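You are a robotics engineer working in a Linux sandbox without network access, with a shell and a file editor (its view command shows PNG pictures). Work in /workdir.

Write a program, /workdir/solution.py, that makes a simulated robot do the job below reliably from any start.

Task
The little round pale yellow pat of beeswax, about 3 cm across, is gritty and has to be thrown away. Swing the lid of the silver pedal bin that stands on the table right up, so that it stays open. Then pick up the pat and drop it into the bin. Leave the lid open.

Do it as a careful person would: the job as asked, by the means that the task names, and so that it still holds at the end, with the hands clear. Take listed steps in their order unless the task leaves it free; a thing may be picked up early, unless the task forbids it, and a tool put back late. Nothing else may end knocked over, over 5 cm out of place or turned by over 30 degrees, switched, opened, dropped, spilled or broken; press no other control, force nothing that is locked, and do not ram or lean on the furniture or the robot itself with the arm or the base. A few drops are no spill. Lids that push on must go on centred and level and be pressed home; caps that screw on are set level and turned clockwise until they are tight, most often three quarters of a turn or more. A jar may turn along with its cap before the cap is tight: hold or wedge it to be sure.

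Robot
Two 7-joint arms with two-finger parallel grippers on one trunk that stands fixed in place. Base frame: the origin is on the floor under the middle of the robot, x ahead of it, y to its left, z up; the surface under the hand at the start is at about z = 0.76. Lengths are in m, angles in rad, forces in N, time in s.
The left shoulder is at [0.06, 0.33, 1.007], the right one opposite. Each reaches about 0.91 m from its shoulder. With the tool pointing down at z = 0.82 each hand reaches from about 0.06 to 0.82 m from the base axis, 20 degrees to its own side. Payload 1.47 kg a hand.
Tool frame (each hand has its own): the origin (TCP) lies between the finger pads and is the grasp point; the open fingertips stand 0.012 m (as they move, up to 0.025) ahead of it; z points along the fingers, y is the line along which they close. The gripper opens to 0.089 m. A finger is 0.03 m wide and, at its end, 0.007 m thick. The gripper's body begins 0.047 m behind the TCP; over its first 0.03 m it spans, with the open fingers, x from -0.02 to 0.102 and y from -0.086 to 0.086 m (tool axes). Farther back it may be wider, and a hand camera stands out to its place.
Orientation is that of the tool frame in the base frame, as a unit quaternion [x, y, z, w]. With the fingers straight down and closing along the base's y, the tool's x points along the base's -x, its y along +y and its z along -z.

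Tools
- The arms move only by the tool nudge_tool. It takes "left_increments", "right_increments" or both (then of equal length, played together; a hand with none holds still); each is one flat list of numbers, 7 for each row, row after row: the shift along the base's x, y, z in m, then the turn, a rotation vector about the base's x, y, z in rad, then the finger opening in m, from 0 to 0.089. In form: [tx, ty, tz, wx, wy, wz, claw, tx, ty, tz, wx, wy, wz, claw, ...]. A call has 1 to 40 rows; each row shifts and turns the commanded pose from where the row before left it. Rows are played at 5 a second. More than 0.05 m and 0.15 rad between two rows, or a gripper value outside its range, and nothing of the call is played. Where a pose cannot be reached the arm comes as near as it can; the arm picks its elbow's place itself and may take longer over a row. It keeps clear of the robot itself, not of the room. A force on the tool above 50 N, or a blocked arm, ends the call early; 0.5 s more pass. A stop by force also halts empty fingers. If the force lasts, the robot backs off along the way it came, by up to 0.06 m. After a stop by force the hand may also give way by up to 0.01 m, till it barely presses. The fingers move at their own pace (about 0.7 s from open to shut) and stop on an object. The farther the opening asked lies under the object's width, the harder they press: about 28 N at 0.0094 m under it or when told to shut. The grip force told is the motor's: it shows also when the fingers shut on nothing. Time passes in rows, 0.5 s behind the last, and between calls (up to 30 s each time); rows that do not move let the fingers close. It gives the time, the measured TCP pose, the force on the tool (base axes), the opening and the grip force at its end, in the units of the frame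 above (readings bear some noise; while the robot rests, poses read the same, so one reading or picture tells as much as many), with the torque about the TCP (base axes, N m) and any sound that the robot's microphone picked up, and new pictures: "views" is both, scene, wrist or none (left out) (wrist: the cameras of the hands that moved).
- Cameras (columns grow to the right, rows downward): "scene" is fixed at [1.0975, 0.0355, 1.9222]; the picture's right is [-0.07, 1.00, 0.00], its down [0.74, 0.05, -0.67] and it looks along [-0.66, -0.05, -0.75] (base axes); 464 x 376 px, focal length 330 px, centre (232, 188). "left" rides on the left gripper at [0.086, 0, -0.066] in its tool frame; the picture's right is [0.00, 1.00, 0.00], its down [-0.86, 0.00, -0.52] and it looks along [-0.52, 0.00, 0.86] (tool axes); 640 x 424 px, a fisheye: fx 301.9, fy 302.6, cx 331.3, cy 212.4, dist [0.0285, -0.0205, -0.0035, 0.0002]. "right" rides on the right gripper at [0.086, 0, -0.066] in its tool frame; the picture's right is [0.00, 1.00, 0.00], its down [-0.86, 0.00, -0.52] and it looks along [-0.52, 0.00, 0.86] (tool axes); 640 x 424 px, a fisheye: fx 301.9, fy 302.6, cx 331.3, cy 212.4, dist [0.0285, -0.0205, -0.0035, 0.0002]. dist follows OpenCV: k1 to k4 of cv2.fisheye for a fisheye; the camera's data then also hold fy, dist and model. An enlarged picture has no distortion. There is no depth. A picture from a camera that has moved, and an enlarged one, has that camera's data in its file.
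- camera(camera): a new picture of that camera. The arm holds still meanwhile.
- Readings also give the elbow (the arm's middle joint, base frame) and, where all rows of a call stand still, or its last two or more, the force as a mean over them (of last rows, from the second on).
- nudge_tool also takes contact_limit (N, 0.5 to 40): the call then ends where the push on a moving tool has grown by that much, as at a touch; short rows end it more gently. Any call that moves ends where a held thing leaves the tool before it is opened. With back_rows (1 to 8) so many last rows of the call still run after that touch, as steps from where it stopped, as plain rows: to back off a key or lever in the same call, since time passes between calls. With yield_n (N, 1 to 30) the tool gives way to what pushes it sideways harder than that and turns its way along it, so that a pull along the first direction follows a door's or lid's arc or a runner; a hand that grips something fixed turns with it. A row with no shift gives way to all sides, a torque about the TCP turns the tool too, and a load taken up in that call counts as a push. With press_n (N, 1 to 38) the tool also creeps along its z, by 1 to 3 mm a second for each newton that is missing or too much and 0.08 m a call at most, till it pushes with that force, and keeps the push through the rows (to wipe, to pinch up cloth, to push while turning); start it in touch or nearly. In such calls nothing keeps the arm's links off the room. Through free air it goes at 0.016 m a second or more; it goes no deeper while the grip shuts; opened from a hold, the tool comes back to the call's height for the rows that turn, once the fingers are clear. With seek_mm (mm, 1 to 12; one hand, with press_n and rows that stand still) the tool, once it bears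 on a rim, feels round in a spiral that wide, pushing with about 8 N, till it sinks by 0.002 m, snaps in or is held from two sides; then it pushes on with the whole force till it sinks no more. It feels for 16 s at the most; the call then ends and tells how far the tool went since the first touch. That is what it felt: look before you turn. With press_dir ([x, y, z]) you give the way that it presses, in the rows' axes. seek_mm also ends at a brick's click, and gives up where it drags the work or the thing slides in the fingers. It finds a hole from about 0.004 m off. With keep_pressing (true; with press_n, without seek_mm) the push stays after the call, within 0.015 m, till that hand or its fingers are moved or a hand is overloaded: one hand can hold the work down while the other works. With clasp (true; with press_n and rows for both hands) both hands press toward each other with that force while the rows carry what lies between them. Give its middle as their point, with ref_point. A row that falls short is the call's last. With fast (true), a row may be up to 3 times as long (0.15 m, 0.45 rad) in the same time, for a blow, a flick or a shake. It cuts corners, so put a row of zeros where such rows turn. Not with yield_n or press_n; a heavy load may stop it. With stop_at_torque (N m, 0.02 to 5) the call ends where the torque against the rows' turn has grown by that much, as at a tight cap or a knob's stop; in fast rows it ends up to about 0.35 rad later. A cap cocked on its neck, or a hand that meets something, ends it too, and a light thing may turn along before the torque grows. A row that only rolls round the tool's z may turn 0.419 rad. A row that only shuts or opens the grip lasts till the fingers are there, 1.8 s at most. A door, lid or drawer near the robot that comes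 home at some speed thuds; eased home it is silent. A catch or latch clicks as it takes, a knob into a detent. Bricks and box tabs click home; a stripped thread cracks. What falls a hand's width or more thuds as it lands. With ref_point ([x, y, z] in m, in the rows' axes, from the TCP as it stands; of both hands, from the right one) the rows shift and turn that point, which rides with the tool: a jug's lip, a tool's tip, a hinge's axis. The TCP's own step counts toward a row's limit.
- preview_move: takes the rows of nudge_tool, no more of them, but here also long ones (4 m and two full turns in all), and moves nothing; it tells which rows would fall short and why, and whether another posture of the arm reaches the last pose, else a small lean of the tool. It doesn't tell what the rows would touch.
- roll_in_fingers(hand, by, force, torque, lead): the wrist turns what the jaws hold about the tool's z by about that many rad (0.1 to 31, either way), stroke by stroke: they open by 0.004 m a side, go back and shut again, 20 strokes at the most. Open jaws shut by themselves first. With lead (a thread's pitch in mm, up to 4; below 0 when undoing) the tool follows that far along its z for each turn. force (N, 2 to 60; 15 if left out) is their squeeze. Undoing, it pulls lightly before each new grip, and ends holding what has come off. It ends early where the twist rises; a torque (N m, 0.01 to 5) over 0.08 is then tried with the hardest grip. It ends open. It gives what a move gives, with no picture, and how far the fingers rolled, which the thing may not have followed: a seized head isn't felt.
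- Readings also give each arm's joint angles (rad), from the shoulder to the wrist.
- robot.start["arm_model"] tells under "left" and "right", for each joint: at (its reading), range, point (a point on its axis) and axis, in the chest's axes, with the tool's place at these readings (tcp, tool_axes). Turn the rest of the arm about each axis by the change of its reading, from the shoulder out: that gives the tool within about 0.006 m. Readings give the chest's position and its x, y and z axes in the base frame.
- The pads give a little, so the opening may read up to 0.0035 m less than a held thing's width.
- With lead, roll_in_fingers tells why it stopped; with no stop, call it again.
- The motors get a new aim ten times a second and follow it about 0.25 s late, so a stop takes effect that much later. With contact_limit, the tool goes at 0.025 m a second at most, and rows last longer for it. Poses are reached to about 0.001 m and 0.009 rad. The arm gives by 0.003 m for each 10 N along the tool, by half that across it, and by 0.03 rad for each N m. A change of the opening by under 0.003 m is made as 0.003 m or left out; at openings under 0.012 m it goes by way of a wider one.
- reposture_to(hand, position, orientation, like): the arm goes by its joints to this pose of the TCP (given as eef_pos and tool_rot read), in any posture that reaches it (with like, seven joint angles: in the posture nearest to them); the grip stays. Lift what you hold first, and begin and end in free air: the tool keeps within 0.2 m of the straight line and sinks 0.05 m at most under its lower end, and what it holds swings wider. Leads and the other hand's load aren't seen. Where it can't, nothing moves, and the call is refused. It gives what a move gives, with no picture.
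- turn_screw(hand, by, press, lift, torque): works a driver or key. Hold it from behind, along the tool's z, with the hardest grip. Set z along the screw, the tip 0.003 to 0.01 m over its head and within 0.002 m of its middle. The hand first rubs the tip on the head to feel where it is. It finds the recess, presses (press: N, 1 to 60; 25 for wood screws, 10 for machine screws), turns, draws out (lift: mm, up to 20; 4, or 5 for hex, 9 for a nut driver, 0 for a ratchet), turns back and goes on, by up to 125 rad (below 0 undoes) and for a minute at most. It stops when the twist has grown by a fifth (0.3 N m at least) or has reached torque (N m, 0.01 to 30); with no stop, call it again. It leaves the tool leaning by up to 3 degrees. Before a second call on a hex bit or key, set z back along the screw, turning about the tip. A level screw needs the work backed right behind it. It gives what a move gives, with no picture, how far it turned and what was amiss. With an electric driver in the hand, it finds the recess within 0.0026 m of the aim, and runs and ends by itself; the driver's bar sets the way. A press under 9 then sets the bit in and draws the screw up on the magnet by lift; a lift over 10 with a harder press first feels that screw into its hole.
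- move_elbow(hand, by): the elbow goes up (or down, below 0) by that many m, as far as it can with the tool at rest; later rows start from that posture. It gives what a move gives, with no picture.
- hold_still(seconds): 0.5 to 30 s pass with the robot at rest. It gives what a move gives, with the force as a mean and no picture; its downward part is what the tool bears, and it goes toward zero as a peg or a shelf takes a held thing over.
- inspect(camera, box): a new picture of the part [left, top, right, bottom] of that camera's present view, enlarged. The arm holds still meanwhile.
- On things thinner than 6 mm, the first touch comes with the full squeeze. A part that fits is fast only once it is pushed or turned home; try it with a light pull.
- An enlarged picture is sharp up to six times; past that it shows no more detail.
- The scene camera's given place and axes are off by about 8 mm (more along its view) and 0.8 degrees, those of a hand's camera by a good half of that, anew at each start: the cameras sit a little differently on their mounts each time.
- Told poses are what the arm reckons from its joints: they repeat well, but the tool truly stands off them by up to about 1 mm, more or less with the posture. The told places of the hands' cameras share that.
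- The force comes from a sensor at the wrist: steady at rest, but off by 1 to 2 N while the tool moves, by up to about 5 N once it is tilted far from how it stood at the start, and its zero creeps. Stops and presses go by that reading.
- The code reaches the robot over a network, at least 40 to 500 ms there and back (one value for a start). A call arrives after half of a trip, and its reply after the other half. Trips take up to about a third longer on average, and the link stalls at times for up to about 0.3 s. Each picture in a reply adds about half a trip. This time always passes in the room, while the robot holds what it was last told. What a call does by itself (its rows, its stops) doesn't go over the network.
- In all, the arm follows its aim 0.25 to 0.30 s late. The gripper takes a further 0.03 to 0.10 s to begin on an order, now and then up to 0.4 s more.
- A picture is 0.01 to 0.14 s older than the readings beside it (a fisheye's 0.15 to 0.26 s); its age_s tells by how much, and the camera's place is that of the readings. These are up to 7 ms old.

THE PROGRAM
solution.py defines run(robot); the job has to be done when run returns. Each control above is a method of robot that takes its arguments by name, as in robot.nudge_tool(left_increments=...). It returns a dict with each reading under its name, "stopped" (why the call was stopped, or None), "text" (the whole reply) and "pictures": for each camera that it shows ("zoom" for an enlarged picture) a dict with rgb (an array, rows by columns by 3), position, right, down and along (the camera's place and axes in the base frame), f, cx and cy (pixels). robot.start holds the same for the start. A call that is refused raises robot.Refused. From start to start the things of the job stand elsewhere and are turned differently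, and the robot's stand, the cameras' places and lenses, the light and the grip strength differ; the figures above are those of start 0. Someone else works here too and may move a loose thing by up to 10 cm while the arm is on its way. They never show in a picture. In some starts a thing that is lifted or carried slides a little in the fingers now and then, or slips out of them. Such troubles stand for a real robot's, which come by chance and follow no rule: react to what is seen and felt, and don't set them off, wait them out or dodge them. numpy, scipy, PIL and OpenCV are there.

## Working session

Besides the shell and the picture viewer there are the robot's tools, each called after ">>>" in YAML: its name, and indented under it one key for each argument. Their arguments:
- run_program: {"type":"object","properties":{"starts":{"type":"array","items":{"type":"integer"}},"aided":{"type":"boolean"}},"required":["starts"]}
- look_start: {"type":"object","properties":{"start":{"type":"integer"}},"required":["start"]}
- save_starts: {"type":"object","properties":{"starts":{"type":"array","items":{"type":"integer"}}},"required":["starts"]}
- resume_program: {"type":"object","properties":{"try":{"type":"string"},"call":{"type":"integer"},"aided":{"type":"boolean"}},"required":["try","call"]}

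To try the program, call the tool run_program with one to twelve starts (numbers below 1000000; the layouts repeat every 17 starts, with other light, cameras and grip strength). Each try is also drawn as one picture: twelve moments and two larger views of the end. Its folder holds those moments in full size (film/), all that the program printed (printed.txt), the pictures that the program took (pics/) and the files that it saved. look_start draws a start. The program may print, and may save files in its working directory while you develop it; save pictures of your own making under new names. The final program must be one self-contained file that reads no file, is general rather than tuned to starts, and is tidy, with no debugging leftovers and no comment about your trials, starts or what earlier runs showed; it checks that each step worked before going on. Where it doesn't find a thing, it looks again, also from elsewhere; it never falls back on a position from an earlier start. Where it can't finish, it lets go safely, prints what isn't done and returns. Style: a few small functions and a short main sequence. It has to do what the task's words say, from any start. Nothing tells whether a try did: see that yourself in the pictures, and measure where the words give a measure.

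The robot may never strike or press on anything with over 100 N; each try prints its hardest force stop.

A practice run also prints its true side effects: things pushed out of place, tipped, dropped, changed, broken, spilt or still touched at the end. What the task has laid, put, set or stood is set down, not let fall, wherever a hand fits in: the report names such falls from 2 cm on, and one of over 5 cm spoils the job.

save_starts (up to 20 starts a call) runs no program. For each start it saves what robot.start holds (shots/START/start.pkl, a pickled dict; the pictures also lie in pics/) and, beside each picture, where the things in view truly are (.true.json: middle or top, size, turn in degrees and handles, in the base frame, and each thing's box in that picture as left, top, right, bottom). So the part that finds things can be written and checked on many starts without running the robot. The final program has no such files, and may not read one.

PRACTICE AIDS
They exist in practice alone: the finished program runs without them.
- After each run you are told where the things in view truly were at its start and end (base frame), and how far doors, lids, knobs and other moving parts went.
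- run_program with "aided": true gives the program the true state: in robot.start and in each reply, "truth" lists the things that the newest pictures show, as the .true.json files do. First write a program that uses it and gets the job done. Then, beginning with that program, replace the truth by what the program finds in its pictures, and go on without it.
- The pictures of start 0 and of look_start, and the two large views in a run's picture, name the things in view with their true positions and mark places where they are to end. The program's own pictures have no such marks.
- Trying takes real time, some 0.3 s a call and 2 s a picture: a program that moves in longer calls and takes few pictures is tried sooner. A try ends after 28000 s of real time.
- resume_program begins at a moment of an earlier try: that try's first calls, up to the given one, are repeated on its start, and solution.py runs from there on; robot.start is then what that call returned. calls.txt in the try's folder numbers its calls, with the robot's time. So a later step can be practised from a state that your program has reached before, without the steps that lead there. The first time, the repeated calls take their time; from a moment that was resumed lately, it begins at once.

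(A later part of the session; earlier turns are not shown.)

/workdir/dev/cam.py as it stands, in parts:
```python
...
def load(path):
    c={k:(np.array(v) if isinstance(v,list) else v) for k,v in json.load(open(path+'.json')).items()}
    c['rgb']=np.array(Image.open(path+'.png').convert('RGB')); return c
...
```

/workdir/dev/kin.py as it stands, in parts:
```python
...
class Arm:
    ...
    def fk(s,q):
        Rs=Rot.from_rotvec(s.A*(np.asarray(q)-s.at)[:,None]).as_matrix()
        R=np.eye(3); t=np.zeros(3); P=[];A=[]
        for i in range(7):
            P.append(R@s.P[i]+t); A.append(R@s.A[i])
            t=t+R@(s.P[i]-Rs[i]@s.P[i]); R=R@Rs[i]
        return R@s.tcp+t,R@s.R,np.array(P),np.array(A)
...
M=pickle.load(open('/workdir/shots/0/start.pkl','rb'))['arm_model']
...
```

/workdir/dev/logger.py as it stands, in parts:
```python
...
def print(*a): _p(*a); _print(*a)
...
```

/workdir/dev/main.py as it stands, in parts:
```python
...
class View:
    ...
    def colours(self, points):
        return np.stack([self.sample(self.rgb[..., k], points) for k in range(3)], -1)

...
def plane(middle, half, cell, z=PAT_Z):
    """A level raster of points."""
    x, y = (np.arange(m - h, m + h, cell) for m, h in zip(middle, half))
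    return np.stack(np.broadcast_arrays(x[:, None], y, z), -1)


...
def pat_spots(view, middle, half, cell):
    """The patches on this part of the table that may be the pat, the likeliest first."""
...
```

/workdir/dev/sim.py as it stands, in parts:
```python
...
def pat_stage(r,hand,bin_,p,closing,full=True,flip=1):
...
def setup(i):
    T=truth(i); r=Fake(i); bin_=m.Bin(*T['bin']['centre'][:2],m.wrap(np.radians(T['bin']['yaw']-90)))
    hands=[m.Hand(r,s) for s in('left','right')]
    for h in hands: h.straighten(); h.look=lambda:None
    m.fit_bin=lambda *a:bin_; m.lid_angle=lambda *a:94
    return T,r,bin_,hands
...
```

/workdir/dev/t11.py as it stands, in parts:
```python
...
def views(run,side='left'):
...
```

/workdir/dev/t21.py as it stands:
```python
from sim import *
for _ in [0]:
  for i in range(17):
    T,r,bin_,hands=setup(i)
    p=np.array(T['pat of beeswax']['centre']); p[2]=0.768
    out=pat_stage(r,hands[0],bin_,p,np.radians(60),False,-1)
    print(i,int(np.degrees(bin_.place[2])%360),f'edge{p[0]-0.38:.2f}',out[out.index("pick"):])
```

```bash
cd /workdir && cat dev/kin.py; cat dev/t11.py; cat dev/show.py; cat runs/011_start6/log.txt | cut -c1-230 | head -120
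```

```text
import numpy as np, pickle
from scipy.spatial.transform import Rotation as Rot
UP=np.array([0,0,1.])
def unit(v):
    v=np.asarray(v,float); return v/np.linalg.norm(v)
def flat(a): return np.array([np.cos(a),np.sin(a),0])
def frame(z,y):
    z=unit(z); y=np.asarray(y,float); y=unit(y-z*(y@z))
    return Rot.from_matrix(np.column_stack([np.cross(y,z),y,z]))
def lean(heading,pitch):
    d=flat(heading); return frame(d*np.cos(pitch)-UP*np.sin(pitch),np.cross(UP,d))
class Arm:
    def __init__(s,m):
        s.at=np.array(m['at']); s.rng=np.array(m['range']); s.P=np.array(m['point'])+[0,0,1.007]; s.A=np.array(m['axis']); s.A/=np.linalg.norm(s.A,axis=1)[:,None]
        s.tcp=np.array(m['tcp'])+[0,0,1.007]; s.R=Rot.from_matrix(np.array(m['tool_axes']).T).as_matrix()
    def fk(s,q):
        Rs=Rot.from_rotvec(s.A*(np.asarray(q)-s.at)[:,None]).as_matrix()
        R=np.eye(3); t=np.zeros(3); P=[];A=[]
        for i in range(7):
            P.append(R@s.P[i]+t); A.append(R@s.A[i])
            t=t+R@(s.P[i]-Rs[i]@s.P[i]); R=R@Rs[i]
        return R@s.tcp+t,R@s.R,np.array(P),np.array(A)
    def ik(s,q,p,r,n=30,W=None,bias=None):
        q=np.array(q,float); r=r.as_matrix()
        for _ in range(n):
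            x,R,P,A=s.fk(q)
            e=np.r_[p-x,0.3*Rot.from_matrix(r@R.T).as_rotvec()]
            if np.linalg.norm(e)<2e-4: break
            J=np.vstack([np.cross(A,x-P).T,0.3*A.T])
            if W is not None: J=J*W
            dq=J.T@np.linalg.solve(J@J.T+1e-4*np.eye(6),e)
            if W is not None: dq*=W
            q=q+dq*min(1,0.3/np.abs(dq).max())
        return q,np.linalg.norm(e)
    def margin(s,q): return np.minimum(q-s.rng[:,0],s.rng[:,1]-q)
def interp(a,b,step=0.02,turn=0.06):
    d=b[0]-a[0]; w=(b[1]*a[1].inv()).as_rotvec(); n=int(max(1,np.linalg.norm(d)/step,np.linalg.norm(w)/turn))
    return [(a[0]+d*k/n,Rot.from_rotvec(w*k/n)*a[1]) for k in range(1,n+1)]
M=pickle.load(open('/workdir/shots/0/start.pkl','rb'))['arm_model']
arms={s:Arm(M[s]) for s in M}
import sys,pickle,numpy as np,cv2
sys.path.insert(0,'dev')
import main as m
m.dbg=lambda *a:None
from PIL import Image
from scipy import ndimage
from scipy.spatial.transform import Rotation as Rot
def views(run,side='left'):
    start,LOG=pickle.load(open(f'/workdir/runs/{run}/log.pkl','rb'))
    R=Rot.from_quat(start[side+'_tool_rot'])
    mount=m.mount_error(start['pictures'][side],np.array(start[side+'_eef_pos']),R,start[side+'_width'])
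    out=[]
    last=start
    for n,name,r,T in LOG:
        if side+'_tool_rot' in r: last=r
        if side in r['pictures']:
            out.append((n,m.View(r['pictures'][side],Rot.from_quat(last[side+'_tool_rot']).apply(mount)),last,T))
    return out
if __name__=='__main__':
    ims=[]
    for run in ['008_start2','009_start0','009_start1','009_start3','009_start11','009_start13']:
        for n,v,r,T in views(run):
            if 0.93<v.position[2]<0.98:
                c=np.array(T['pat of beeswax'][0])
                P=m.plane(c,(0.06,0.06),0.00035)
                col=np.nan_to_num(v.colours(P))
                P2=m.plane(c,(0.06,0.06),0.001)
                colours = np.log(np.nan_to_num(v.colours(P2), nan=128) + 20)
                e=np.max([ndimage.gaussian_gradient_magnitude(colours[...,k], 1) for k in range(3)],0)
                e=cv2.resize(np.clip(e/0.04,0,1)*255,col.shape[:2],interpolation=cv2.INTER_NEAREST)
                ims.append(np.hstack([col,np.dstack([e]*3)])[::-1].astype(np.uint8)); break
    Image.fromarray(np.vstack([np.hstack(ims[k:k+2]) for k in range(0,6,2)])).save('pics/a.png')
import sys,pickle,numpy as np,cv2
from PIL import Image
run=sys.argv[1]; start,LOG=pickle.load(open(f'/workdir/runs/{run}/log.pkl','rb'))
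pics=[(n,p) for n,name,r,T in LOG for p in r['pictures'].values()]
want=[int(a) for a in sys.argv[3:]]; sc=float(sys.argv[2])
print([n for n,p in pics])
ims=[]
for n,p in pics:
    if not want or n in want:
        im=cv2.resize(p['rgb'],None,fx=sc,fy=sc,interpolation=cv2.INTER_AREA); cv2.putText(im,str(n),(5,20),0,0.7,(255,0,0),2); ims.append(im)
cols=min(len(ims),int(1450/ims[0].shape[1])); ims+=[ims[0]*0]*(-len(ims)%cols)
Image.fromarray(np.vstack([np.hstack(ims[k:k+cols]) for k in range(0,len(ims),cols)])).save('/workdir/pics/a.png')
   TRUE bin lid -0.0
   TRUE pat of beeswax ([0.769, 0.173, 0.769], -125.0, 0)
   TRUE bin ([0.539, -0.154, 0.932], -108.0, 0)
1 4.2 reposture left [0.2599, 0.4703, 1.2497] [-0.61, -0.56, 0.0, 1.7, 0.0, 2.0, -0.02] None
2 7.9 reposture right [0.26, -0.4697, 1.2503] [-0.61, -0.56, 0.0, 1.7, 0.0, 2.0, -0.01] None
   # bin [0.5403, -0.1576, 2.8317] 1.8998923 [(np.float32(0.52), np.float32(0.25)), (np.float32(0.45), np.float32(0.67))]
3 9.6 r 2 [0.2599, -0.4696, 1.2503] [0.6, -0.3, 0.1] 0.0888 [-0.61, -0.56, 0.0, 1.7, -0.0, 2.0, -0.01] 
4 12.8 r 13 [0.3353, -0.1007, 1.1898] [0.3, -0.4, 0.8] 0.0888 [-0.37, -1.45, 0.71, 2.43, 0.66, 1.03, 0.14] 
   # bin [0.5419, -0.1531, 2.8317] 1.232337 [(np.float32(0.26), np.float32(0.71))]
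7 15.5 r 2 [0.3353, -0.1004, 1.1902] [-0.1, -0.2, 0.6] 0.0 [-0.37, -1.45, 0.71, 2.43, 0.66, 1.03, 0.13] 
8 16.6 r 2 [0.3459, -0.1, 1.1408] [-0.1, -0.8, 0.5] 0.0 [-0.34, -1.5, 0.82, 2.56, 0.75, 0.94, 0.14] 
9 20.8 r 10 [0.3872, -0.1128, 1.0865] [-0.1, -0.1, 0.3] 0.0 [-0.36, -1.41, 0.97, 2.66, 0.9, 0.74, 0.06] 
10 33.3 r 32 [0.5391, -0.1606, 1.3181] [-0.2, -0.3, 0.0] 0.0 [-0.82, -0.86, 0.82, 2.04, 0.75, 0.57, -0.16] 
   TRUE bin lid 66.5
11 37.0 r 8 [0.6098, -0.1829, 1.3348] [0.1, 0.0, 0.6] 0.0 [-0.98, -0.66, 1.0, 1.94, 0.78, 0.3, -0.25] 
   TRUE bin lid 85.2
12 41.8 r 25 [0.6448, -0.1936, 1.3354] [-0.6, 0.1, 0.7] 0.0 [-1.11, -0.56, 1.12, 1.86, 0.74, 0.25, -0.24] ["stopped in row 21 (right hand): the force on the tool changed by as much as was asked; the commanded pose now lies on the 
   TRUE bin lid 94.0
13 43.8 r 7 [0.5191, -0.1555, 1.3352] [0.0, -0.1, 0.2] 0.0 [-0.76, -0.93, 0.81, 2.13, 0.81, 0.43, -0.18] 
   # lid 92.5 0.90087783
16 49.2 r 19 [0.2603, -0.4698, 1.2493] [0.0, -0.1, -0.2] 0.0 [-0.65, -0.56, 0.02, 1.7, 0.01, 2.0, -0.03] 
17 50.9 r 2 [0.2603, -0.4688, 1.2495] [-0.1, 0.0, 0.1] 0.0888 [-0.65, -0.56, 0.02, 1.7, 0.01, 2.0, -0.03] 
   # way [[0.37, 0.38, 1.19], [0.48, 0.28, 1.12], [0.59, 0.19, 1.06]] 0.146
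18 55.3 l 15 [0.5914, 0.1874, 1.0603] [-0.5, -0.9, 0.3] 0.0888 [-0.32, -0.16, 0.56, 2.13, 0.16, 0.6, -0.11] 
19 57.1 l 2 [0.5914, 0.1873, 1.0603] [-0.4, -0.8, 0.4] 0.0888 [-0.32, -0.16, 0.56, 2.13, 0.16, 0.6, -0.11] 
   # spots [([0.7693, 0.1745], [0.32, 0.03, 0.13, -0.13, 0.29], 1.0)]
   # way [[0.63, 0.19, 1.0], [0.67, 0.19, 0.93], [0.71, 0.19, 0.87]] 0.147
22 61.1 l 9 [0.708, 0.1878, 0.8714] [-0.5, -0.1, 0.1] 0.0888 [-0.16, 0.61, 0.46, 1.64, -0.4, 0.68, 0.25] 
   # spots [([0.7687, 0.1729], [0.34, 0.04, 0.17, -0.1, 0.3], 1.1)]
   # grasp [0.7721, 0.1799, 0.793, 0.039, -0.0086, 0.9819] 0.0298
   # way [[0.73, 0.19, 0.87], [0.75, 0.18, 0.87], [0.77, 0.18, 0.87]] 0.17
25 65.6 l 12 [0.771, 0.1788, 0.8733] [-0.3, -0.4, 0.0] 0.0296 [0.13, 1.05, 0.19, 0.74, -0.17, 1.28, 1.25] 
26 68.1 l 4 [0.7718, 0.1802, 0.8279] [-0.3, -0.5, 0.0] 0.0296 [0.15, 1.16, 0.18, 0.66, -0.17, 1.29, 1.24] 
   # spots [([0.7682, 0.1732], [0.27, 0.04, 0.21, -0.01, 0.42], 1.5)]
29 70.7 l 3 [0.7722, 0.1808, 0.8051] [-0.2, -0.4, -0.3] 0.0296 [0.15, 1.21, 0.18, 0.62, -0.17, 1.28, 1.24] 
30 73.4 l 13 [0.7717, 0.1792, 0.7899] [-0.1, -0.5, 0.5] 0.0296 [0.15, 1.22, 0.17, 0.65, -0.17, 1.24, 1.23] ["stopped in row 11 (left hand): the force on the tool changed by as much as was asked; the commanded pose now lies on the 
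   # height -0.0031
31 74.6 l 2 [0.7717, 0.1793, 0.79] [0.1, -0.2, 0.3] 0.0204 [0.15, 1.22, 0.17, 0.65, -0.17, 1.24, 1.23] 
   TRUE pat of beeswax ([0.769, 0.174, 0.769], -125.0, 0)
32 76.8 l 7 [0.7714, 0.1802, 0.8722] [-0.4, -0.1, -0.3] 0.0204 [0.14, 1.04, 0.17, 0.75, -0.16, 1.27, 1.24] 
   TRUE pat of beeswax ([0.77, 0.176, 0.851], -116.0, 3)
   TRUE pat of beeswax ([0.77, 0.175, 0.851], -116.0, 3)
   # holds 0.0204 0.4231
   # way [[0.71, 0.17, 0.97], [0.65, 0.16, 1.06], [0.59, 0.15, 1.16]] 0.144
   # way [[0.56, 0.05, 1.16], [0.54, -0.04, 1.17], [0.51, -0.13, 1.17]] 0.037
   # way [[0.51, -0.13, 1.18], [0.51, -0.14, 1.18], [0.51, -0.14, 1.18]] 0.042
35 83.2 l 32 [0.5926, 0.1479, 1.1549] [-0.4, -0.7, 0.3] 0.0 [-0.6, -0.33, 0.7, 2.15, 1.48, 0.73, -1.53] ['heard: thud', 'stopped in row 24 (left hand): the held thing left the tool; the commanded pose is now the measured one']
   TRUE pat of beeswax ([0.412, 0.083, 0.771], 115.0, 66)
Trying again: the left hand stopped short: stopped in row 24 (left hand): the held thing left the tool; the commanded pose is now the measured one
36 84.8 l 2 [0.5924, 0.1474, 1.1551] [-0.3, -0.6, 0.1] 0.0888 [-0.6, -0.33, 0.7, 2.15, 1.48, 0.73, -1.53] ['heard: thud']
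   TRUE pat of beeswax ([0.406, -0.049, 0.004], -99.0, 180)
   # way [[0.57, 0.05, 1.16], [0.54, -0.04, 1.17], [0.51, -0.14, 1.18]] 0.038
37 87.4 l 9 [0.5133, -0.1372, 1.1802] [-0.4, -0.7, 0.1] 0.0888 [-1.3, -0.52, 1.72, 1.43, 0.71, 1.05, -0.36] 
   # mouth [0.5479, -0.1561, 2.8317] 0.77309775
   # in bin 0 0.016927376
   # way [[0.43, 0.07, 1.2], [0.34, 0.27, 1.23], [0.26, 0.47, 1.25]] 0.047
42 94.3 l 21 [0.2587, 0.4705, 1.249] [-0.4, -0.2, 0.2] 0.0888 [-0.9, -0.57, 0.14, 1.7, 0.09, 2.01, -0.15] 
43 95.5 reposture left [0.2602, 0.4702, 1.2503] [-0.62, -0.55, 0.0, 1.69, 0.0, 2.01, -0.02] None
   # way [[0.37, 0.37, 1.19], [0.49, 0.28, 1.12], [0.6, 0.18, 1.06]] 0.146
44 99.9 l 15 [0.5971, 0.184, 1.0601] [-0.5, -0.6, 0.4] 0.0888 [-0.3, -0.13, 0.55, 2.12, 0.13, 0.59, -0.09] 
45 101.7 l 2 [0.5981, 0.1835, 1.0587] [-0.2, -0.5, 0.6] 0.0888 [-0.3, -0.13, 0.55, 2.12, 0.13, 0.58, -0.09] 
   # spots [([0.3937, -0.1874], [0.18, 0.13, -0.84, -1.36, 0.77], 6.6)]
   # way [[0.64, 0.17, 1.06], [0.68, 0.16, 1.06], [0.72, 0.14, 1.06]] 0.135
48 105.4 l 9 [0.7169, 0.1441, 1.0604] [-0.8, -1.0, 0.6] 0.0888 [-0.24, 0.37, 0.62, 1.58, -0.34, 0.71, -0.71] 
49 106.4 l 2 [0.7169, 0.144, 1.0604] [-0.8, -0.6, 0.5] 0.0888 [-0.24, 0.37, 0.62, 1.58, -0.34, 0.71, -0.7] 
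   # spots [([0.7883, 0.5009], [0.23, 0.05, -0.41, -1.42, 0.29], 4.1)]
   # way [[0.63, 0.16, 1.06], [0.55, 0.18, 1.06], [0.47, 0.2, 1.06]] 0.133
52 110.2 l 9 [0.468, 0.2044, 1.0602] [-0.7, -0.6, 0.5] 0.0888 [-0.27, -0.65, 0.49, 2.49, 0.52, 0.73, -0.39] 
53 111.2 l 2 [0.4681, 0.2043, 1.0604] [-0.5, -0.5, 0.1] 0.0888 [-0.27, -0.65, 0.49, 2.49, 0.52, 0.73, -0.39] 
   # spots [([0.3824, 0.5576], [0.18, 0.12, -0.21, -1.35, 0.44], 5.7)]
   # way [[0.53, 0.27, 1.06], [0.59, 0.33, 1.06], [0.65, 0.39, 1.06]] 0.192
56 115.0 l 9 [0.6484, 0.3942, 1.0602] [-0.6, -0.8, 0.3] 0.0888 [-0.65, 0.01, 0.55, 1.98, -0.02, 0.61, 0.01] 
57 116.0 l 2 [0.648, 0.3939, 1.06] [-0.4, -0.9, 0.6] 0.0888 [-0.65, 0.0, 0.55, 1.98, -0.02, 0.61, 0.01] 
   # spots [([0.8312, -0.206], [0.33, 0.08, -0.34, -0.58, 1.34], 3.6), ([0.385, 0.1503], [0.23, 0.13, -0.36, 0.72, 1.1], 5.5)]
   # way [[0.52, 0.42, 1.12], [0.39, 0.44, 1.19], [0.26, 0.47, 1.25]] 0.346
60 121.0 l 15 [0.2595, 0.4703, 1.2515] [-0.2, 0.2, -0.3] 0.0888 [-0.83, -0.57, 0.1, 1.7, 0.07, 2.0, -0.11] 
   # way [[0.37, -0.48, 1.19], [0.49, -0.49, 1.12], [0.6, -0.5, 1.06]] 0.125
61 124.8 r 12 [0.5969, -0.4967, 1.061] [-0.1, -0.7, 0.1] 0.0888 [-0.51, -0.1, 0.2, 2.09, 0.04, 0.59, -0.03] 
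62 126.7 r 2 [0.5976, -0.496, 1.0598] [-0.1, -0.8, 0.1] 0.0888 [-0.5, -0.09, 0.2, 2.09, 0.03, 0.59, -0.03] 
   # spots [([0.5164, -0.6256], [0.18, 0.12, -0.06, -0.1, 0.93], 4.7), ([0.6442, -0.5648], [0.18, 0.12, -0.06, -1.1, 0.72], 5.2)]
   # way [[0.64, -0.48, 1.06], [0.68, -0.47, 1.06], [0.72, -0.46, 1.06]] 0.066
65 130.5 r 9 [0.7181, -0.4565, 1.0596] [0.1, -0.5, 0.0] 0.0888 [-0.44, 0.28, 0.28, 1.66, -0.12, 0.67, -0.82] 
66 131.5 r 2 [0.7179, -0.4565, 1.0601] [-0.2, -0.4, 0.1] 0.0888 [-0.44, 0.28, 0.28, 1.66, -0.12, 0.67, -0.82] 
   # spots [([0.664, -0.5637], [0.18, 0.12, -0.05, -1.06, 0.92], 5.2), ([0.7156, -0.5563], [0.18, 0.14, -0.19, 0.45, 1.2], 6.1)]
   # way [[0.63, -0.48, 1.06], [0.55, -0.5, 1.06], [0.47, -0.52, 1.06]] 0.067
69 135.9 r 12 [0.4686, -0.516, 1.0596] [0.4, -0.1, 0.6] 0.0888 [-0.63, -0.49, 0.18, 2.45, 0.17, 0.64, -0.12] 
70 136.9 r 2 [0.4686, -0.5162, 1.0599] [-0.2, -0.6, 0.2] 0.0888 [-0.63, -0.49, 0.18, 2.45, 0.17, 0.64, -0.12] 
   # spots [([0.6126, -0.6411], [0.18, 0.12, -0.12, -0.21, 0.93], 4.5), ([0.3609, -0.7247], [0.18, 0.11, -0.05, -0.95, 0.42], 4.7)]
   # way [[0.53, -0.58, 1.06], [0.59, -0.64, 1.06], [0.65, -0.71, 1.06]] 0.159
73 140.7 r 9 [0.6478, -0.7065, 1.0596] [0.1, -0.2, -0.2] 0.0888 [-0.68, 0.37, 0.14, 1.52, -0.07, 0.71, 0.04] 
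74 141.7 r 2 [0.6476, -0.7063, 1.0601] [-0.4, -0.4, 0.3] 0.0888 [-0.68, 0.37, 0.14, 1.52, -0.07, 0.71, 0.04] 
   # spots [([0.4437, -0.8659], [0.19, 0.1, -0.04, -0.84, 0.5], 4.1), ([0.6543, -0.8249], [0.18, 0.11, -0.1, -0.97, 0.49], 4.6)]
   # way [[0.52, -0.63, 1.12], [0.39, -0.55, 1.19], [0.26, -0.47, 1.25]] 0.243
77 146.6 r 15 [0.2603, -0.4691, 1.25] [-0.3, 0.3, -0.2] 0.0888 [-0.75, -0.56, 0.08, 1.7, 0.04, 2.0, -0.07] 
```

View /workdir/start0/pics/000_scene.png

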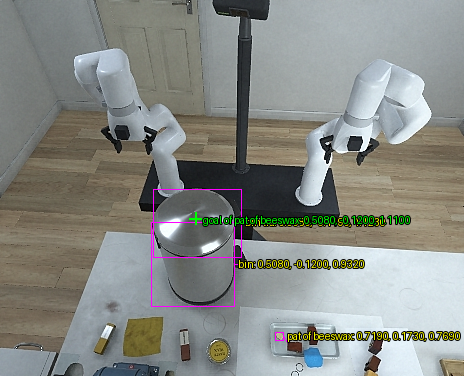

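```bash
cd /workdir/dev && export MALLOC_MMAP_THRESHOLD_=1000000000 MALLOC_TRIM_THRESHOLD_=1000000000 OMP_NUM_THREADS=1 && sed -i 's/out=pat_stage(r,hands\[0\],bin_,p,np.radians(60),False,-1)/out=pat_stage(r,hands[0],bin_,p,np.radians(60),False,int(sys.argv[1]))/' t21.py && (time python t21.py 1 > /tmp/a1.txt & python t21.py -1 > /tmp/a2.txt; wait; cat /tmp/a1.txt; echo; cat /tmp/a2.txt); nproc
```

```text
0 116 edge0.34 pick 4s mg1.12(j2) j3 0.5 arm0.159 hand0.134 carry 10s mg0.04(j3) j3 3.0 arm0.162 hand0.037 x0.50 
1 196 edge0.39 pick 4s mg0.74(j4) j3 0.5 arm0.106 hand0.102 carry 11s mg-0.10(j3) j3 3.2 arm0.112 hand0.037 x0.48 
2 259 edge0.29 pick 4s mg1.04(j4) j3 0.5 arm0.076 hand0.076 carry 11s mg0.26(j4) j3 1.1 arm0.059 hand0.025 x0.34 
3 118 edge0.34 pick 4s mg1.00(j4) j3 0.5 arm0.112 hand0.088 carry 10s mg0.02(j3) j3 3.0 arm0.123 hand0.037 x0.49 
4 188 edge0.34 pick 4s mg1.00(j4) j3 0.5 arm0.111 hand0.108 carry 10s mg0.62(j3) j3 2.4 arm0.113 hand0.037 x0.51 
5 103 edge0.34 pick 4s mg1.21(j2) j3 0.4 arm0.252 hand0.236 carry 10s mg0.74(j4) j3 1.2 arm0.169 hand0.037 x0.49 
6 162 edge0.39 pick 4s mg0.74(j4) j3 0.4 arm0.195 hand0.172 carry 10s mg0.54(j3) j3 2.5 arm0.161 hand0.037 x0.52 
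7 114 edge0.34 pick 4s mg1.21(j2) j3 0.4 arm0.294 hand0.281 carry 10s mg0.72(j4) j3 1.2 arm0.171 hand0.037 x0.46 
8 137 edge0.34 pick 4s mg1.17(j2) j3 0.5 arm0.192 hand0.171 carry 10s mg-0.31(j3) j3 3.4 arm0.163 hand0.037 x0.48 
9 258 edge0.34 pick 4s mg1.17(j2) j3 0.5 arm0.093 hand0.092 carry 11s mg0.38(j4) j3 1.1 arm0.062 hand0.025 x0.38 
10 235 edge0.34 pick 4s mg1.21(j2) j3 0.4 arm0.199 hand0.211 carry 10s mg0.58(j4) j3 1.3 arm0.128 hand0.027 x0.43 
11 252 edge0.39 pick 4s mg0.74(j4) j3 0.5 arm0.065 hand0.064 carry 11s mg0.48(j4) j3 1.2 arm0.055 hand0.024 x0.40 
12 221 edge0.34 pick 4s mg1.17(j2) j3 0.5 arm0.152 hand0.148 carry 11s mg0.68(j4) j3 1.3 arm0.135 hand0.029 x0.43 
13 149 edge0.34 pick 4s mg1.17(j2) j3 0.5 arm0.204 hand0.181 carry 10s mg-0.11(j3) j3 3.2 arm0.162 hand0.037 x0.49 
14 254 edge0.34 pick 4s mg1.17(j2) j3 0.5 arm0.106 hand0.109 carry 11s mg0.35(j4) j3 1.5 arm0.069 hand0.026 x0.37 
15 178 edge0.39 pick 4s mg0.79(j4) j3 0.4 arm0.181 hand0.166 carry 10s mg-0.09(j3) j3 3.1 arm0.159 hand0.037 x0.53 
16 160 edge0.39 pick 4s mg0.74(j4) j3 0.4 arm0.126 hand0.112 carry 10s mg-0.07(j3) j3 3.1 arm0.130 hand0.037 x0.50 

0 116 edge0.34 pick 5s mg1.01(j2) j3 0.7 arm0.159 hand0.126 carry 10s mg0.10(j3) j3 3.0 arm0.162 hand0.037 x0.50 
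1 196 edge0.39 pick 5s mg0.71(j4) j3 0.7 arm0.106 hand0.102 carry 10s mg-0.06(j3) j3 3.1 arm0.114 hand0.037 x0.48 
2 259 edge0.29 pick 6s mg1.03(j4) j3 0.7 arm0.077 hand0.076 carry 13s mg0.27(j4) j3 1.1 arm0.060 hand0.025 x0.33 
3 118 edge0.34 pick 5s mg0.94(j2) j3 0.7 arm0.112 hand0.085 carry 10s mg0.09(j3) j3 3.0 arm0.137 hand0.037 x0.49 
4 188 edge0.34 pick 5s mg0.95(j2) j3 0.7 arm0.111 hand0.105 carry 10s mg0.57(j3) j3 2.5 arm0.113 hand0.037 x0.51 
5 103 edge0.34 pick 6s mg1.10(j2) j3 0.7 arm0.252 hand0.233 carry 10s mg-0.23(j3) j3 3.3 arm0.160 hand0.037 x0.49 
6 162 edge0.39 pick 5s mg0.71(j4) j3 0.7 arm0.195 hand0.162 carry 10s mg0.47(j3) j3 2.6 arm0.161 hand0.037 x0.52 
7 114 edge0.34 pick 6s mg1.09(j2) j3 0.7 arm0.294 hand0.277 carry 10s mg-0.20(j3) j3 3.3 arm0.162 hand0.037 x0.46 
8 137 edge0.34 pick 6s mg1.05(j2) j3 0.7 arm0.192 hand0.166 carry 10s mg-0.10(j3) j3 3.2 arm0.162 hand0.037 x0.48 
9 258 edge0.34 pick 6s mg1.05(j2) j3 0.7 arm0.093 hand0.092 carry 13s mg0.37(j4) j3 1.4 arm0.062 hand0.025 x0.38 
10 235 edge0.34 pick 6s mg1.09(j2) j3 0.7 arm0.212 hand0.210 carry 11s mg0.58(j4) j3 1.3 arm0.128 hand0.027 x0.43 
11 252 edge0.39 pick 5s mg0.71(j4) j3 0.7 arm0.065 hand0.065 carry 12s mg0.47(j4) j3 1.4 arm0.056 hand0.024 x0.40 
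12 221 edge0.34 pick 6s mg1.04(j2) j3 0.8 arm0.152 hand0.148 carry 10s mg-0.83(j3) j3 3.9 arm0.135 hand0.028 x0.43 
13 149 edge0.34 pick 6s mg1.05(j2) j3 0.7 arm0.204 hand0.173 carry 10s mg-0.03(j3) j3 3.1 arm0.162 hand0.037 x0.49 
14 254 edge0.34 pick 6s mg1.05(j2) j3 0.7 arm0.110 hand0.109 carry 13s mg0.34(j4) j3 1.7 arm0.069 hand0.026 x0.37 
15 178 edge0.39 pick 6s mg0.76(j4) j3 0.6 arm0.182 hand0.163 carry 10s mg-0.09(j3) j3 3.1 arm0.159 hand0.037 x0.53 
16 160 edge0.39 pick 5s mg0.71(j4) j3 0.7 arm0.126 hand0.111 carry 10s mg-0.04(j3) j3 3.1 arm0.145 hand0.037 x0.50 
1
real	0m12.177s
user	0m11.:00s
sys	0m0.132s
```

```bash
cd /workdir/dev && export MALLOC_MMAP_THRESHOLD_=1000000000 MALLOC_TRIM_THRESHOLD_=1000000000 OMP_NUM_THREADS=1 && cat > t32.py <<'E'
from sim import *
import sim
i=int(sys.argv[1])
T,r,bin_,hands=setup(i)
p=np.array(T['pat of beeswax']['centre']); p[2]=0.768
rep=sim.report
def report(r,b,tag,links=True):
    if tag=='carry':
        for h,q,e in r.trace[::4]:
            x,R,P,A=r.arm[h].fk(q); print(x.round(2),q.round(2),P[3].round(2))
    return rep(r,b,tag,links)
sim.report=report
print(pat_stage(r,hands[0],bin_,p,np.radians(60),False,int(sys.argv[2])))
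print(M['left']['range'])
E
python t32.py 8 1; python t32.py 12 -1
```

```text
[0.71 0.22 0.87] [ 0.01  0.77  0.24  1.22 -0.17  1.16  1.25] [0.3  0.32 1.18]
[0.7  0.22 0.88] [-0.05  0.67  0.3   1.41 -0.16  1.03  1.08] [0.28 0.33 1.21]
[0.68 0.21 0.88] [-0.12  0.58  0.36  1.57 -0.15  0.92  0.91] [0.26 0.34 1.22]
[0.67 0.21 0.88] [-0.19  0.51  0.42  1.71 -0.13  0.81  0.72] [0.25 0.34 1.24]
[0.65 0.21 0.88] [-0.27  0.44  0.49  1.84 -0.09  0.71  0.52] [0.23 0.35 1.25]
[0.63 0.2  0.88] [-0.35  0.38  0.57  1.96 -0.04  0.61  0.31] [0.21 0.36 1.26]
[0.62 0.2  0.88] [-0.45  0.33  0.66  2.08  0.03  0.51  0.09] [0.19 0.36 1.27]
[0.6  0.2  0.89] [-0.56  0.27  0.77  2.18  0.12  0.43 -0.16] [0.18 0.36 1.28]
[0.58 0.19 0.89] [-0.7   0.23  0.92  2.28  0.25  0.34 -0.44] [0.16 0.36 1.29]
[0.57 0.19 0.89] [-0.88  0.19  1.13  2.36  0.42  0.27 -0.76] [0.15 0.36 1.29]
[0.55 0.18 0.89] [-1.14  0.19  1.41  2.44  0.6   0.21 -1.08] [0.13 0.37 1.29]
[0.55 0.18 0.92] [-1.6   0.24  1.88  2.48  0.63  0.2  -1.17] [0.11 0.39 1.3 ]
[0.54 0.19 0.97] [-1.84  0.35  2.11  2.5   0.53  0.2  -1.09] [0.08 0.42 1.29]
[0.54 0.19 1.01] [-1.96  0.45  2.23  2.51  0.48  0.21 -1.05] [0.06 0.44 1.28]
[0.54 0.19 1.06] [-2.03  0.54  2.3   2.5   0.46  0.22 -1.03] [0.04 0.46 1.28]
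[0.54 0.19 1.1 ] [-2.06  0.61  2.35  2.48  0.46  0.22 -1.01] [0.03 0.47 1.27]
[0.54 0.19 1.15] [-2.06  0.67  2.38  2.45  0.46  0.22 -1.01] [0.02 0.48 1.26]
[0.53 0.16 1.16] [-2.08  0.64  2.48  2.45  0.47  0.18 -0.93] [0.02 0.47 1.27]
[0.52 0.11 1.16] [-2.11  0.56  2.61  2.44  0.48  0.15 -0.82] [0.02 0.44 1.28]
[0.51 0.07 1.17] [-2.17  0.48  2.75  2.42  0.47  0.13 -0.7 ] [0.02 0.42 1.29]
[0.49 0.02 1.17] [-2.25  0.41  2.92  2.37  0.42  0.13 -0.55] [0.03 0.39 1.3 ]
[ 0.48 -0.02  1.17] [-2.37  0.33  3.1   2.31  0.33  0.14 -0.38] [0.03 0.36 1.3 ]
[ 0.47 -0.07  1.17] [-2.5   0.26  3.28  2.23  0.2   0.17 -0.17] [0.03 0.34 1.3 ]
[ 0.46 -0.08  1.18] [-2.56  0.23  3.34  2.11  0.11  0.35 -0.08] [0.04 0.33 1.3 ]
[ 0.47 -0.08  1.18] [-2.58  0.17  3.35  1.97  0.07  0.58 -0.05] [0.05 0.32 1.3 ]
[ 0.47 -0.08  1.18] [-2.58  0.1   3.36  1.8   0.03  0.8  -0.02] [0.07 0.31 1.3 ]
find 5s mg0.84(j4) j3 0.6 arm0.189 hand0.143 pick 4s mg1.17(j2) j3 0.5 arm0.192 hand0.171 carry 10s mg-0.31(j3) j3 3.4 arm0.163 hand0.037 x0.48 
[[-3.05433, 3.05433], [-2.02458, 2.05949], [-3.05433, 3.05433], [-0.05236, 3.15905], [-3.05433, 3.05433], [-1.65806, 3.10669], [-3.05433, 3.05433]]
[0.71 0.22 0.87] [-0.29  0.89  0.76  1.21 -0.59  1.25 -1.61] [0.31 0.37 1.16]
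[0.69 0.21 0.88] [-0.39  0.77  0.79  1.44 -0.55  1.08 -1.42] [0.29 0.38 1.19]
[0.67 0.21 0.88] [-0.47  0.67  0.81  1.64 -0.5   0.93 -1.26] [0.26 0.39 1.21]
[0.65 0.2  0.88] [-0.54  0.57  0.84  1.81 -0.44  0.78 -1.11] [0.24 0.39 1.24]
[0.63 0.19 0.88] [-0.6   0.47  0.87  1.97 -0.37  0.63 -0.99] [0.22 0.39 1.25]
[0.61 0.19 0.88] [-0.67  0.38  0.92  2.12 -0.27  0.49 -0.88] [0.19 0.38 1.27]
[0.58 0.18 0.89] [-0.76  0.29  1.01  2.25 -0.14  0.36 -0.81] [0.17 0.37 1.28]
[0.56 0.17 0.89] [-0.9   0.22  1.17  2.38  0.05  0.24 -0.79] [0.15 0.37 1.29]
[0.54 0.17 0.89] [-1.16  0.18  1.47  2.49  0.26  0.13 -0.79] [0.13 0.36 1.29]
[0.52 0.16 0.9 ] [-1.5   0.23  1.84  2.58  0.32  0.04 -0.72] [0.11 0.38 1.3 ]
[0.52 0.16 0.95] [-1.83  0.32  2.15  2.61  0.22  0.05 -0.65] [0.09 0.4  1.29]
[0.52 0.16 0.99] [-1.99  0.42  2.31  2.62  0.17  0.06 -0.61] [0.06 0.43 1.29]
[0.52 0.16 1.04] [-2.07  0.51  2.39  2.62  0.14  0.07 -0.59] [0.04 0.44 1.28]
[0.52 0.16 1.08] [-2.12  0.59  2.45  2.61  0.13  0.07 -0.57] [0.02 0.46 1.27]
[0.52 0.16 1.13] [-2.13  0.65  2.49  2.58  0.12  0.07 -0.56] [0.01 0.47 1.26]
[0.51 0.16 1.16] [-2.16  0.69  2.55  2.57  0.13  0.06 -0.53] [0.   0.47 1.26]
[0.49 0.12 1.16] [-2.26  0.66  2.73  2.6   0.13  0.06 -0.41] [-0.01  0.45  1.27]
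[0.46 0.09 1.16] [-2.36  0.65  2.92  2.61  0.13  0.07 -0.29] [-0.03  0.43  1.27]
[0.44 0.05 1.17] [-2.44  0.61  3.09  2.58  0.13  0.09 -0.17] [-0.03  0.41  1.28]
[0.43 0.01 1.17] [-2.54  0.56  3.26  2.53  0.11  0.11 -0.04] [-0.04  0.39  1.28]
[ 0.42 -0.03  1.17] [-2.64  0.5   3.43  2.45  0.08  0.13  0.07] [-0.03  0.36  1.29]
[ 0.43 -0.08  1.17] [-2.79  0.37  3.6   2.31 -0.    0.15  0.19] [-0.01  0.33  1.3 ]
[ 0.44 -0.12  1.17] [-2.98  0.25  3.81  2.16 -0.15  0.2   0.35] [0.02 0.3  1.3 ]
[ 0.44 -0.13  1.18] [-2.99  0.18  3.85  2.02 -0.15  0.38  0.34] [0.04 0.3  1.3 ]
[ 0.44 -0.13  1.18] [-2.97  0.11  3.86  1.87 -0.14  0.61  0.31] [0.06 0.29 1.3 ]
[ 0.45 -0.14  1.18] [-2.97  0.01  3.88  1.7  -0.18  0.84  0.31] [0.09 0.29 1.3 ]
find 5s mg0.80(j4) j3 0.6 arm0.119 hand0.095 pick 6s mg1.04(j2) j3 0.8 arm0.152 hand0.148 carry 10s mg-0.83(j3) j3 3.9 arm0.135 hand0.028 x0.43 
[[-3.05433, 3.05433], [-2.02458, 2.05949], [-3.05433, 3.05433], [-0.05236, 3.15905], [-3.05433, 3.05433], [-1.65806, 3.10669], [-3.05433, 3.05433]]
```

```bash
cd /workdir && export MALLOC_MMAP_THRESHOLD_=1000000000 MALLOC_TRIM_THRESHOLD_=1000000000 OMP_NUM_THREADS=1 && cat > dev/t33.py <<'E'
from t11 import *
import glob
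R=[];F=[]
class Sp(m.Spot):
    def __init__(s,*a):
        super().__init__(*a); ALL.append(s)
m.Spot=Sp
for run in sorted(glob.glob('runs/0[01]*/log.pkl')):
    run=run.split('/')[1]
    if int(run[:3])<9: continue
    for n,v,r,T in views(run):
        if 'pat of beeswax' not in T: continue
        p=np.array(T['pat of beeswax'][0]); b=np.array(T['bin'][0])
        if r['left_grip_force']>5: continue
        z=v.position[2]; ALL=[]
        if 1.1<z<1.2 and r['left_eef_pos'][2]<1.08: k='survey'; m.pat_spots(v,b*[1,1,0]+[0.1,0.3,0],(0.36,0.42),0.0012)
        elif p[2]>0.78 or p[2]<0.7: continue
        elif 0.93<z<0.98: k='close'; m.pat_spots(v,p,(0.16,0.16),0.0006)
        elif z<0.92: k='near'; m.pat_spots(v,p,(0.1,0.1),0.0005)
        else: continue
        ok=[s for s in ALL if np.linalg.norm(s.middle[:2]-p[:2])<0.02 and 0.7<p[2]<0.78]
        if 0.7<p[2]<0.78: R.append((k,T['pat of beeswax'][2] in range(30,150),ok[0].traits if ok else None,run,n,p))
        F+=[(k,run,n,s.middle,s.traits,b) for s in ALL if s not in ok]
pickle.dump((R,F),open('/tmp/spots.pkl','wb'))
for k in('survey','close','near'):
    for e in(False,True):
        X=np.array([x[2] for x in R if x[:2]==(k,e) and x[2] is not None]); print(k,e,len(X),[(x[3],x[4],x[5]) for x in R if x[:2]==(k,e) and x[2] is None])
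        if len(X): print('   mean',X.mean(0).round(2),'sd',X.std(0).round(2),'\n   min',X.min(0).round(2),'max',X.max(0).round(2))
print(len(F))
E
python dev/t33.py
```

```text
survey False 97 [('009_start11', 24, array([0.769, 0.123, 0.769])), ('009_start11', 32, array([0.769, 0.123, 0.769])), ('009_start11', 40, array([0.769, 0.123, 0.769])), ('009_start11', 64, array([0.769, 0.123, 0.769])), ('009_start11', 72, array([0.769, 0.123, 0.769])), ('012_start4', 309, array([0.537, 0.38 , 0.764])), ('012_start4', 337, array([0.556, 0.365, 0.764])), ('012_start5', 155, array([0.657, 0.401, 0.765])), ('012_start5', 159, array([0.657, 0.401, 0.765])), ('012_start5', 163, array([0.657, 0.401, 0.765])), ('012_start5', 167, array([0.657, 0.401, 0.765])), ('012_start5', 171, array([0.657, 0.401, 0.765]))]
   mean [ 0.33  0.04  0.02 -0.13  0.22] sd [0.03 0.01 0.1  0.14 0.08] 
   min [ 0.23 -0.   -0.26 -0.78  0.03] max [0.38 0.06 0.19 0.13 0.37]
survey True 33 [('012_start13', 163, array([0.479, 0.436, 0.77 ])), ('012_start4', 49, array([0.575, 0.389, 0.77 ])), ('012_start4', 257, array([0.522, 0.366, 0.773]))]
   mean [ 0.29  0.03 -0.01 -0.81  0.85] sd [0.02 0.01 0.11 0.17 0.26] 
   min [ 0.25  0.01 -0.18 -1.1   0.38] max [ 0.32  0.05  0.21 -0.26  1.55]
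close False 86 []
   mean [ 0.35  0.04 -0.   -0.15  0.27] sd [0.02 0.01 0.07 0.1  0.07] 
   min [ 0.32  0.03 -0.27 -0.42  0.01] max [ 0.39  0.06  0.18 -0.04  0.37]
close True 30 [('012_start13', 170, array([0.479, 0.436, 0.77 ]))]
   mean [ 0.33  0.04 -0.05 -0.88  1.01] sd [0.03 0.01 0.1  0.09 0.14] 
   min [ 0.27  0.02 -0.28 -1.12  0.7 ] max [ 0.37  0.06  0.1  -0.78  1.14]
near False 86 []
   mean [ 0.3   0.04  0.05 -0.14  0.37] sd [0.05 0.01 0.07 0.2  0.09] 
   min [ 0.2  -0.   -0.23 -0.74  0.14] max [0.39 0.06 0.21 0.07 0.64]
near True 30 []
   mean [ 0.33  0.04 -0.1  -0.53  1.06] sd [0.02 0.01 0.13 0.15 0.28] 
   min [ 0.29  0.02 -0.44 -0.73  0.31] max [ 0.36  0.06  0.11 -0.09  1.39]
371
```

```bash
cd /workdir && export MALLOC_MMAP_THRESHOLD_=1000000000 MALLOC_TRIM_THRESHOLD_=1000000000 OMP_NUM_THREADS=1 && cat > dev/t34.py <<'E'
from t11 import *
C=[('009_start11',24),('009_start11',32),('012_start4',309),('012_start4',337),('012_start5',155),('012_start5',159),('012_start13',163),('012_start13',170),('012_start4',49),('012_start4',257)]
ims=[];cache={}
for run,k in C:
    if run not in cache: cache[run]=views(run)
    for n,v,r,T in cache[run]:
        if n==k:
            p=np.array(T['pat of beeswax'][0]); print(run,k,v.position.round(2),p)
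            im=np.nan_to_num(v.colours(m.plane(p,(0.1,0.1),0.0007)))[::-1,::-1].astype(np.uint8).copy(); cv2.putText(im,f'{run} {k}',(5,20),0,0.6,(255,0,0),2); ims.append(im[:285,:285])
Image.fromarray(np.vstack([np.hstack(ims[k:k+5]) for k in (0,5)])).save('pics/a.png')
E
python dev/t34.py
```

```text
009_start11 24 [0.41 0.33 1.12] [0.769 0.123 0.769]
009_start11 32 [0.41 0.33 1.12] [0.769 0.123 0.769]
012_start4 309 [0.63 0.16 1.16] [0.537 0.38  0.764]
012_start4 337 [0.62 0.16 1.16] [0.556 0.365 0.764]
012_start5 155 [0.58 0.25 1.16] [0.657 0.401 0.765]
012_start5 159 [0.58 0.25 1.16] [0.657 0.401 0.765]
012_start13 163 [0.6  0.19 1.16] [0.479 0.436 0.77 ]
012_start13 170 [0.75 0.54 0.95] [0.479 0.436 0.77 ]
012_start4 49 [0.62 0.16 1.16] [0.575 0.389 0.77 ]
012_start4 257 [0.63 0.16 1.16] [0.522 0.366 0.773]
```

View /workdir/pics/a.png

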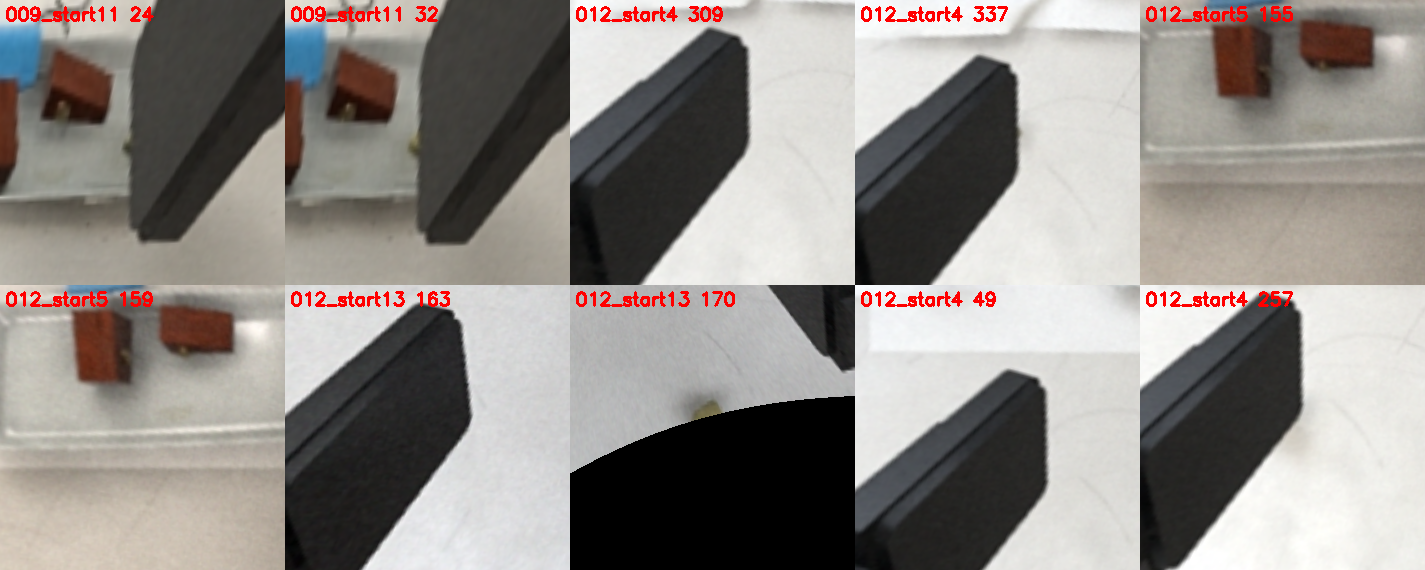

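```bash
cd /workdir && export MALLOC_MMAP_THRESHOLD_=1000000000 MALLOC_TRIM_THRESHOLD_=1000000000 OMP_NUM_THREADS=1 && grep -n "" runs/012_start5/log.txt | awk -F: '$2 ~ /^(1[45][0-9]|17[0-9]) / || /TRUE pat/' | tail -32 | cut -c1-200; cat > dev/t35.py <<'E'
import pickle,numpy as np
R,F=pickle.load(open('/tmp/spots.pkl','rb'))
def mis(t): return np.linalg.norm((t-np.array([[0.33,0.04,0,-0.15,0.3],[0.31,0.035,-0.05,-0.75,0.95]]))/[0.07,0.02,0.25,0.35,0.35],axis=1).min()
for k in('survey','close','near'):
    for e in(False,True):
        X=sorted([mis(x[2]) for x in R if x[:2]==(k,e) and x[2] is not None]); print(k,e,np.round([np.median(X),*X[-3:]],2))
for f in sorted(F,key=lambda f:mis(f[4]))[:14]: print(round(mis(f[4]),2),f[:3],f[3].round(3),f[4].round(2),np.hypot(*(f[3]-f[5])[:2]).round(2))
E
python dev/t35.py
```

```text
2:   TRUE pat of beeswax ([0.719, 0.323, 0.769], -125.0, 0)
22:   TRUE pat of beeswax ([0.719, 0.323, 0.769], -120.0, 0)
24:   TRUE pat of beeswax ([0.72, 0.323, 0.85], -120.0, 1)
25:   TRUE pat of beeswax ([0.72, 0.323, 0.85], -120.0, 0)
29:   TRUE pat of beeswax ([0.553, 0.365, 1.133], 146.0, 67)
31:   TRUE pat of beeswax ([0.622, 0.349, 0.77], -50.0, 86)
32:   TRUE pat of beeswax ([0.622, 0.349, 0.77], -50.0, 86)
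53:   TRUE pat of beeswax ([0.623, 0.345, 0.771], -90.0, 91)
55:   TRUE pat of beeswax ([0.622, 0.345, 0.856], -90.0, 91)
59:   TRUE pat of beeswax ([0.567, 0.358, 1.152], -28.0, 91)
61:   TRUE pat of beeswax ([0.666, 0.404, 0.765], 64.0, 180)
62:   TRUE pat of beeswax ([0.666, 0.404, 0.765], 64.0, 180)
178:141 266.7 l 18 [0.6679, 0.3952, 0.8723] [0.8, 0.1, -0.1] 0.0314 [-0.11, 0.56, 0.0, 1.54, -0.01, 1.03, 1.62] 
179:142 269.4 l 3 [0.6675, 0.3959, 0.8286] [0.6, 0.3, 0.2] 0.0314 [-0.12, 0.62, 0.0, 1.58, 0.0, 0.94, 1.6] 
181:145 273.0 l 3 [0.6652, 0.3939, 0.8052] [0.6, 0.2, 0.0] 0.0314 [-0.1, 0.65, -0.0, 1.61, -0.0, 0.88, 1.62] 
182:146 275.1 l 13 [0.6663, 0.3947, 0.7974] [1.1, 0.1, 0.5] 0.0318 [-0.1, 0.66, -0.0, 1.61, 0.0, 0.87, 1.62] ["stopped in row 6 (left hand): the force on the tool changed by as much as was asked; the 
184:147 276.6 l 2 [0.6652, 0.3948, 0.7983] [0.3, -0.9, 0.9] 0.0056 [-0.1, 0.66, -0.0, 1.62, 0.0, 0.86, 1.62] 
185:   TRUE pat of beeswax ([0.657, 0.401, 0.765], 75.0, 180)
186:148 278.7 l 6 [0.6674, 0.395, 0.8724] [0.7, 0.4, -2.4] 0.0033 [-0.1, 0.57, -0.01, 1.53, 0.01, 1.05, 1.6] 
187:   TRUE pat of beeswax ([0.656, 0.401, 0.765], 75.0, 180)
191:151 281.8 l 21 [0.6509, 0.376, 0.8982] [0.5, 0.1, 0.1] 0.0 [-0.12, 0.42, 0.04, 1.71, 0.0, 0.94, 1.38] ['stopped in row 3 (left hand): the held thing left the tool; the commanded pose is now the me
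192:   TRUE pat of beeswax ([0.657, 0.401, 0.765], 75.0, 174)
195:152 286.3 l 18 [0.5419, 0.2521, 1.0602] [0.7, 0.5, 0.4] 0.0 [-0.01, -0.35, 0.16, 2.34, 0.1, 0.6, -0.08] 
196:153 288.2 l 2 [0.5421, 0.2521, 1.0602] [0.5, 0.4, 0.3] 0.0888 [-0.01, -0.35, 0.16, 2.34, 0.1, 0.6, -0.08] 
201:156 292.4 l 3 [0.5436, 0.2517, 1.0604] [0.7, 0.8, 0.6] 0.0888 [-0.01, -0.34, 0.16, 2.33, 0.1, 0.6, -0.07] 
202:157 293.8 l 2 [0.5436, 0.2518, 1.0604] [0.6, 0.5, 0.5] 0.0888 [-0.01, -0.34, 0.16, 2.33, 0.1, 0.6, -0.07] 
survey False [0.72 2.43 2.46 2.92]
survey True [1.15 1.87 2.04 2.08]
close False [0.61 1.26 1.35 1.59]
close True [1.06 1.54 1.56 1.66]
near False [0.83 2.27 2.4  2.64]
near True [1.25 1.7  2.05 2.09]
2.56 ('survey', '012_start13', 167) [0.741 0.555 0.768] [ 0.22  0.04 -0.22 -1.19  0.35] 0.72
2.77 ('survey', '009_start1', 92) [0.813 0.482 0.768] [ 0.19  0.05 -0.3  -1.38  0.74] 0.66
2.8 ('survey', '012_start13', 196) [0.741 0.554 0.768] [ 0.22  0.05 -0.23 -1.25  0.34] 0.72
3.17 ('survey', '011_start6', 59) [ 0.83  -0.206  0.768] [ 0.33  0.08 -0.34 -0.53  1.47] 0.3
3.34 ('survey', '012_start5', 29) [ 0.617 -0.198  0.768] [ 0.21  0.08 -0.55  0.01  0.44] 0.16
3.37 ('survey', '012_start13', 29) [0.745 0.546 0.768] [ 0.2   0.05 -0.14 -1.38  0.15] 0.71
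3.44 ('survey', '012_start5', 167) [0.736 0.623 0.768] [ 0.21  0.04 -0.32 -1.42  0.2 ] 0.75
3.46 ('survey', '012_start5', 123) [ 0.619 -0.197  0.768] [ 0.22  0.08 -0.54  0.03  0.51] 0.16
3.55 ('survey', '012_start5', 137) [ 0.618 -0.196  0.768] [ 0.21  0.08 -0.54  0.07  0.64] 0.16
3.55 ('survey', '011_start6', 47) [0.792 0.492 0.768] [ 0.21  0.05 -0.26 -1.38  0.09] 0.69
3.57 ('survey', '011_start6', 21) [0.793 0.492 0.768] [ 0.19  0.05 -0.23 -1.37  0.1 ] 0.69
3.59 ('survey', '010_start12', 21) [0.741 0.537 0.768] [ 0.22  0.06 -0.32 -1.36  0.1 ] 0.72
3.66 ('survey', '012_start5', 5) [ 0.618 -0.198  0.768] [ 0.22  0.09 -0.55  0.07  0.54] 0.16
3.71 ('survey', '012_start5', 107) [ 0.618 -0.197  0.768] [ 0.2   0.08 -0.53  0.04  0.62] 0.16
```

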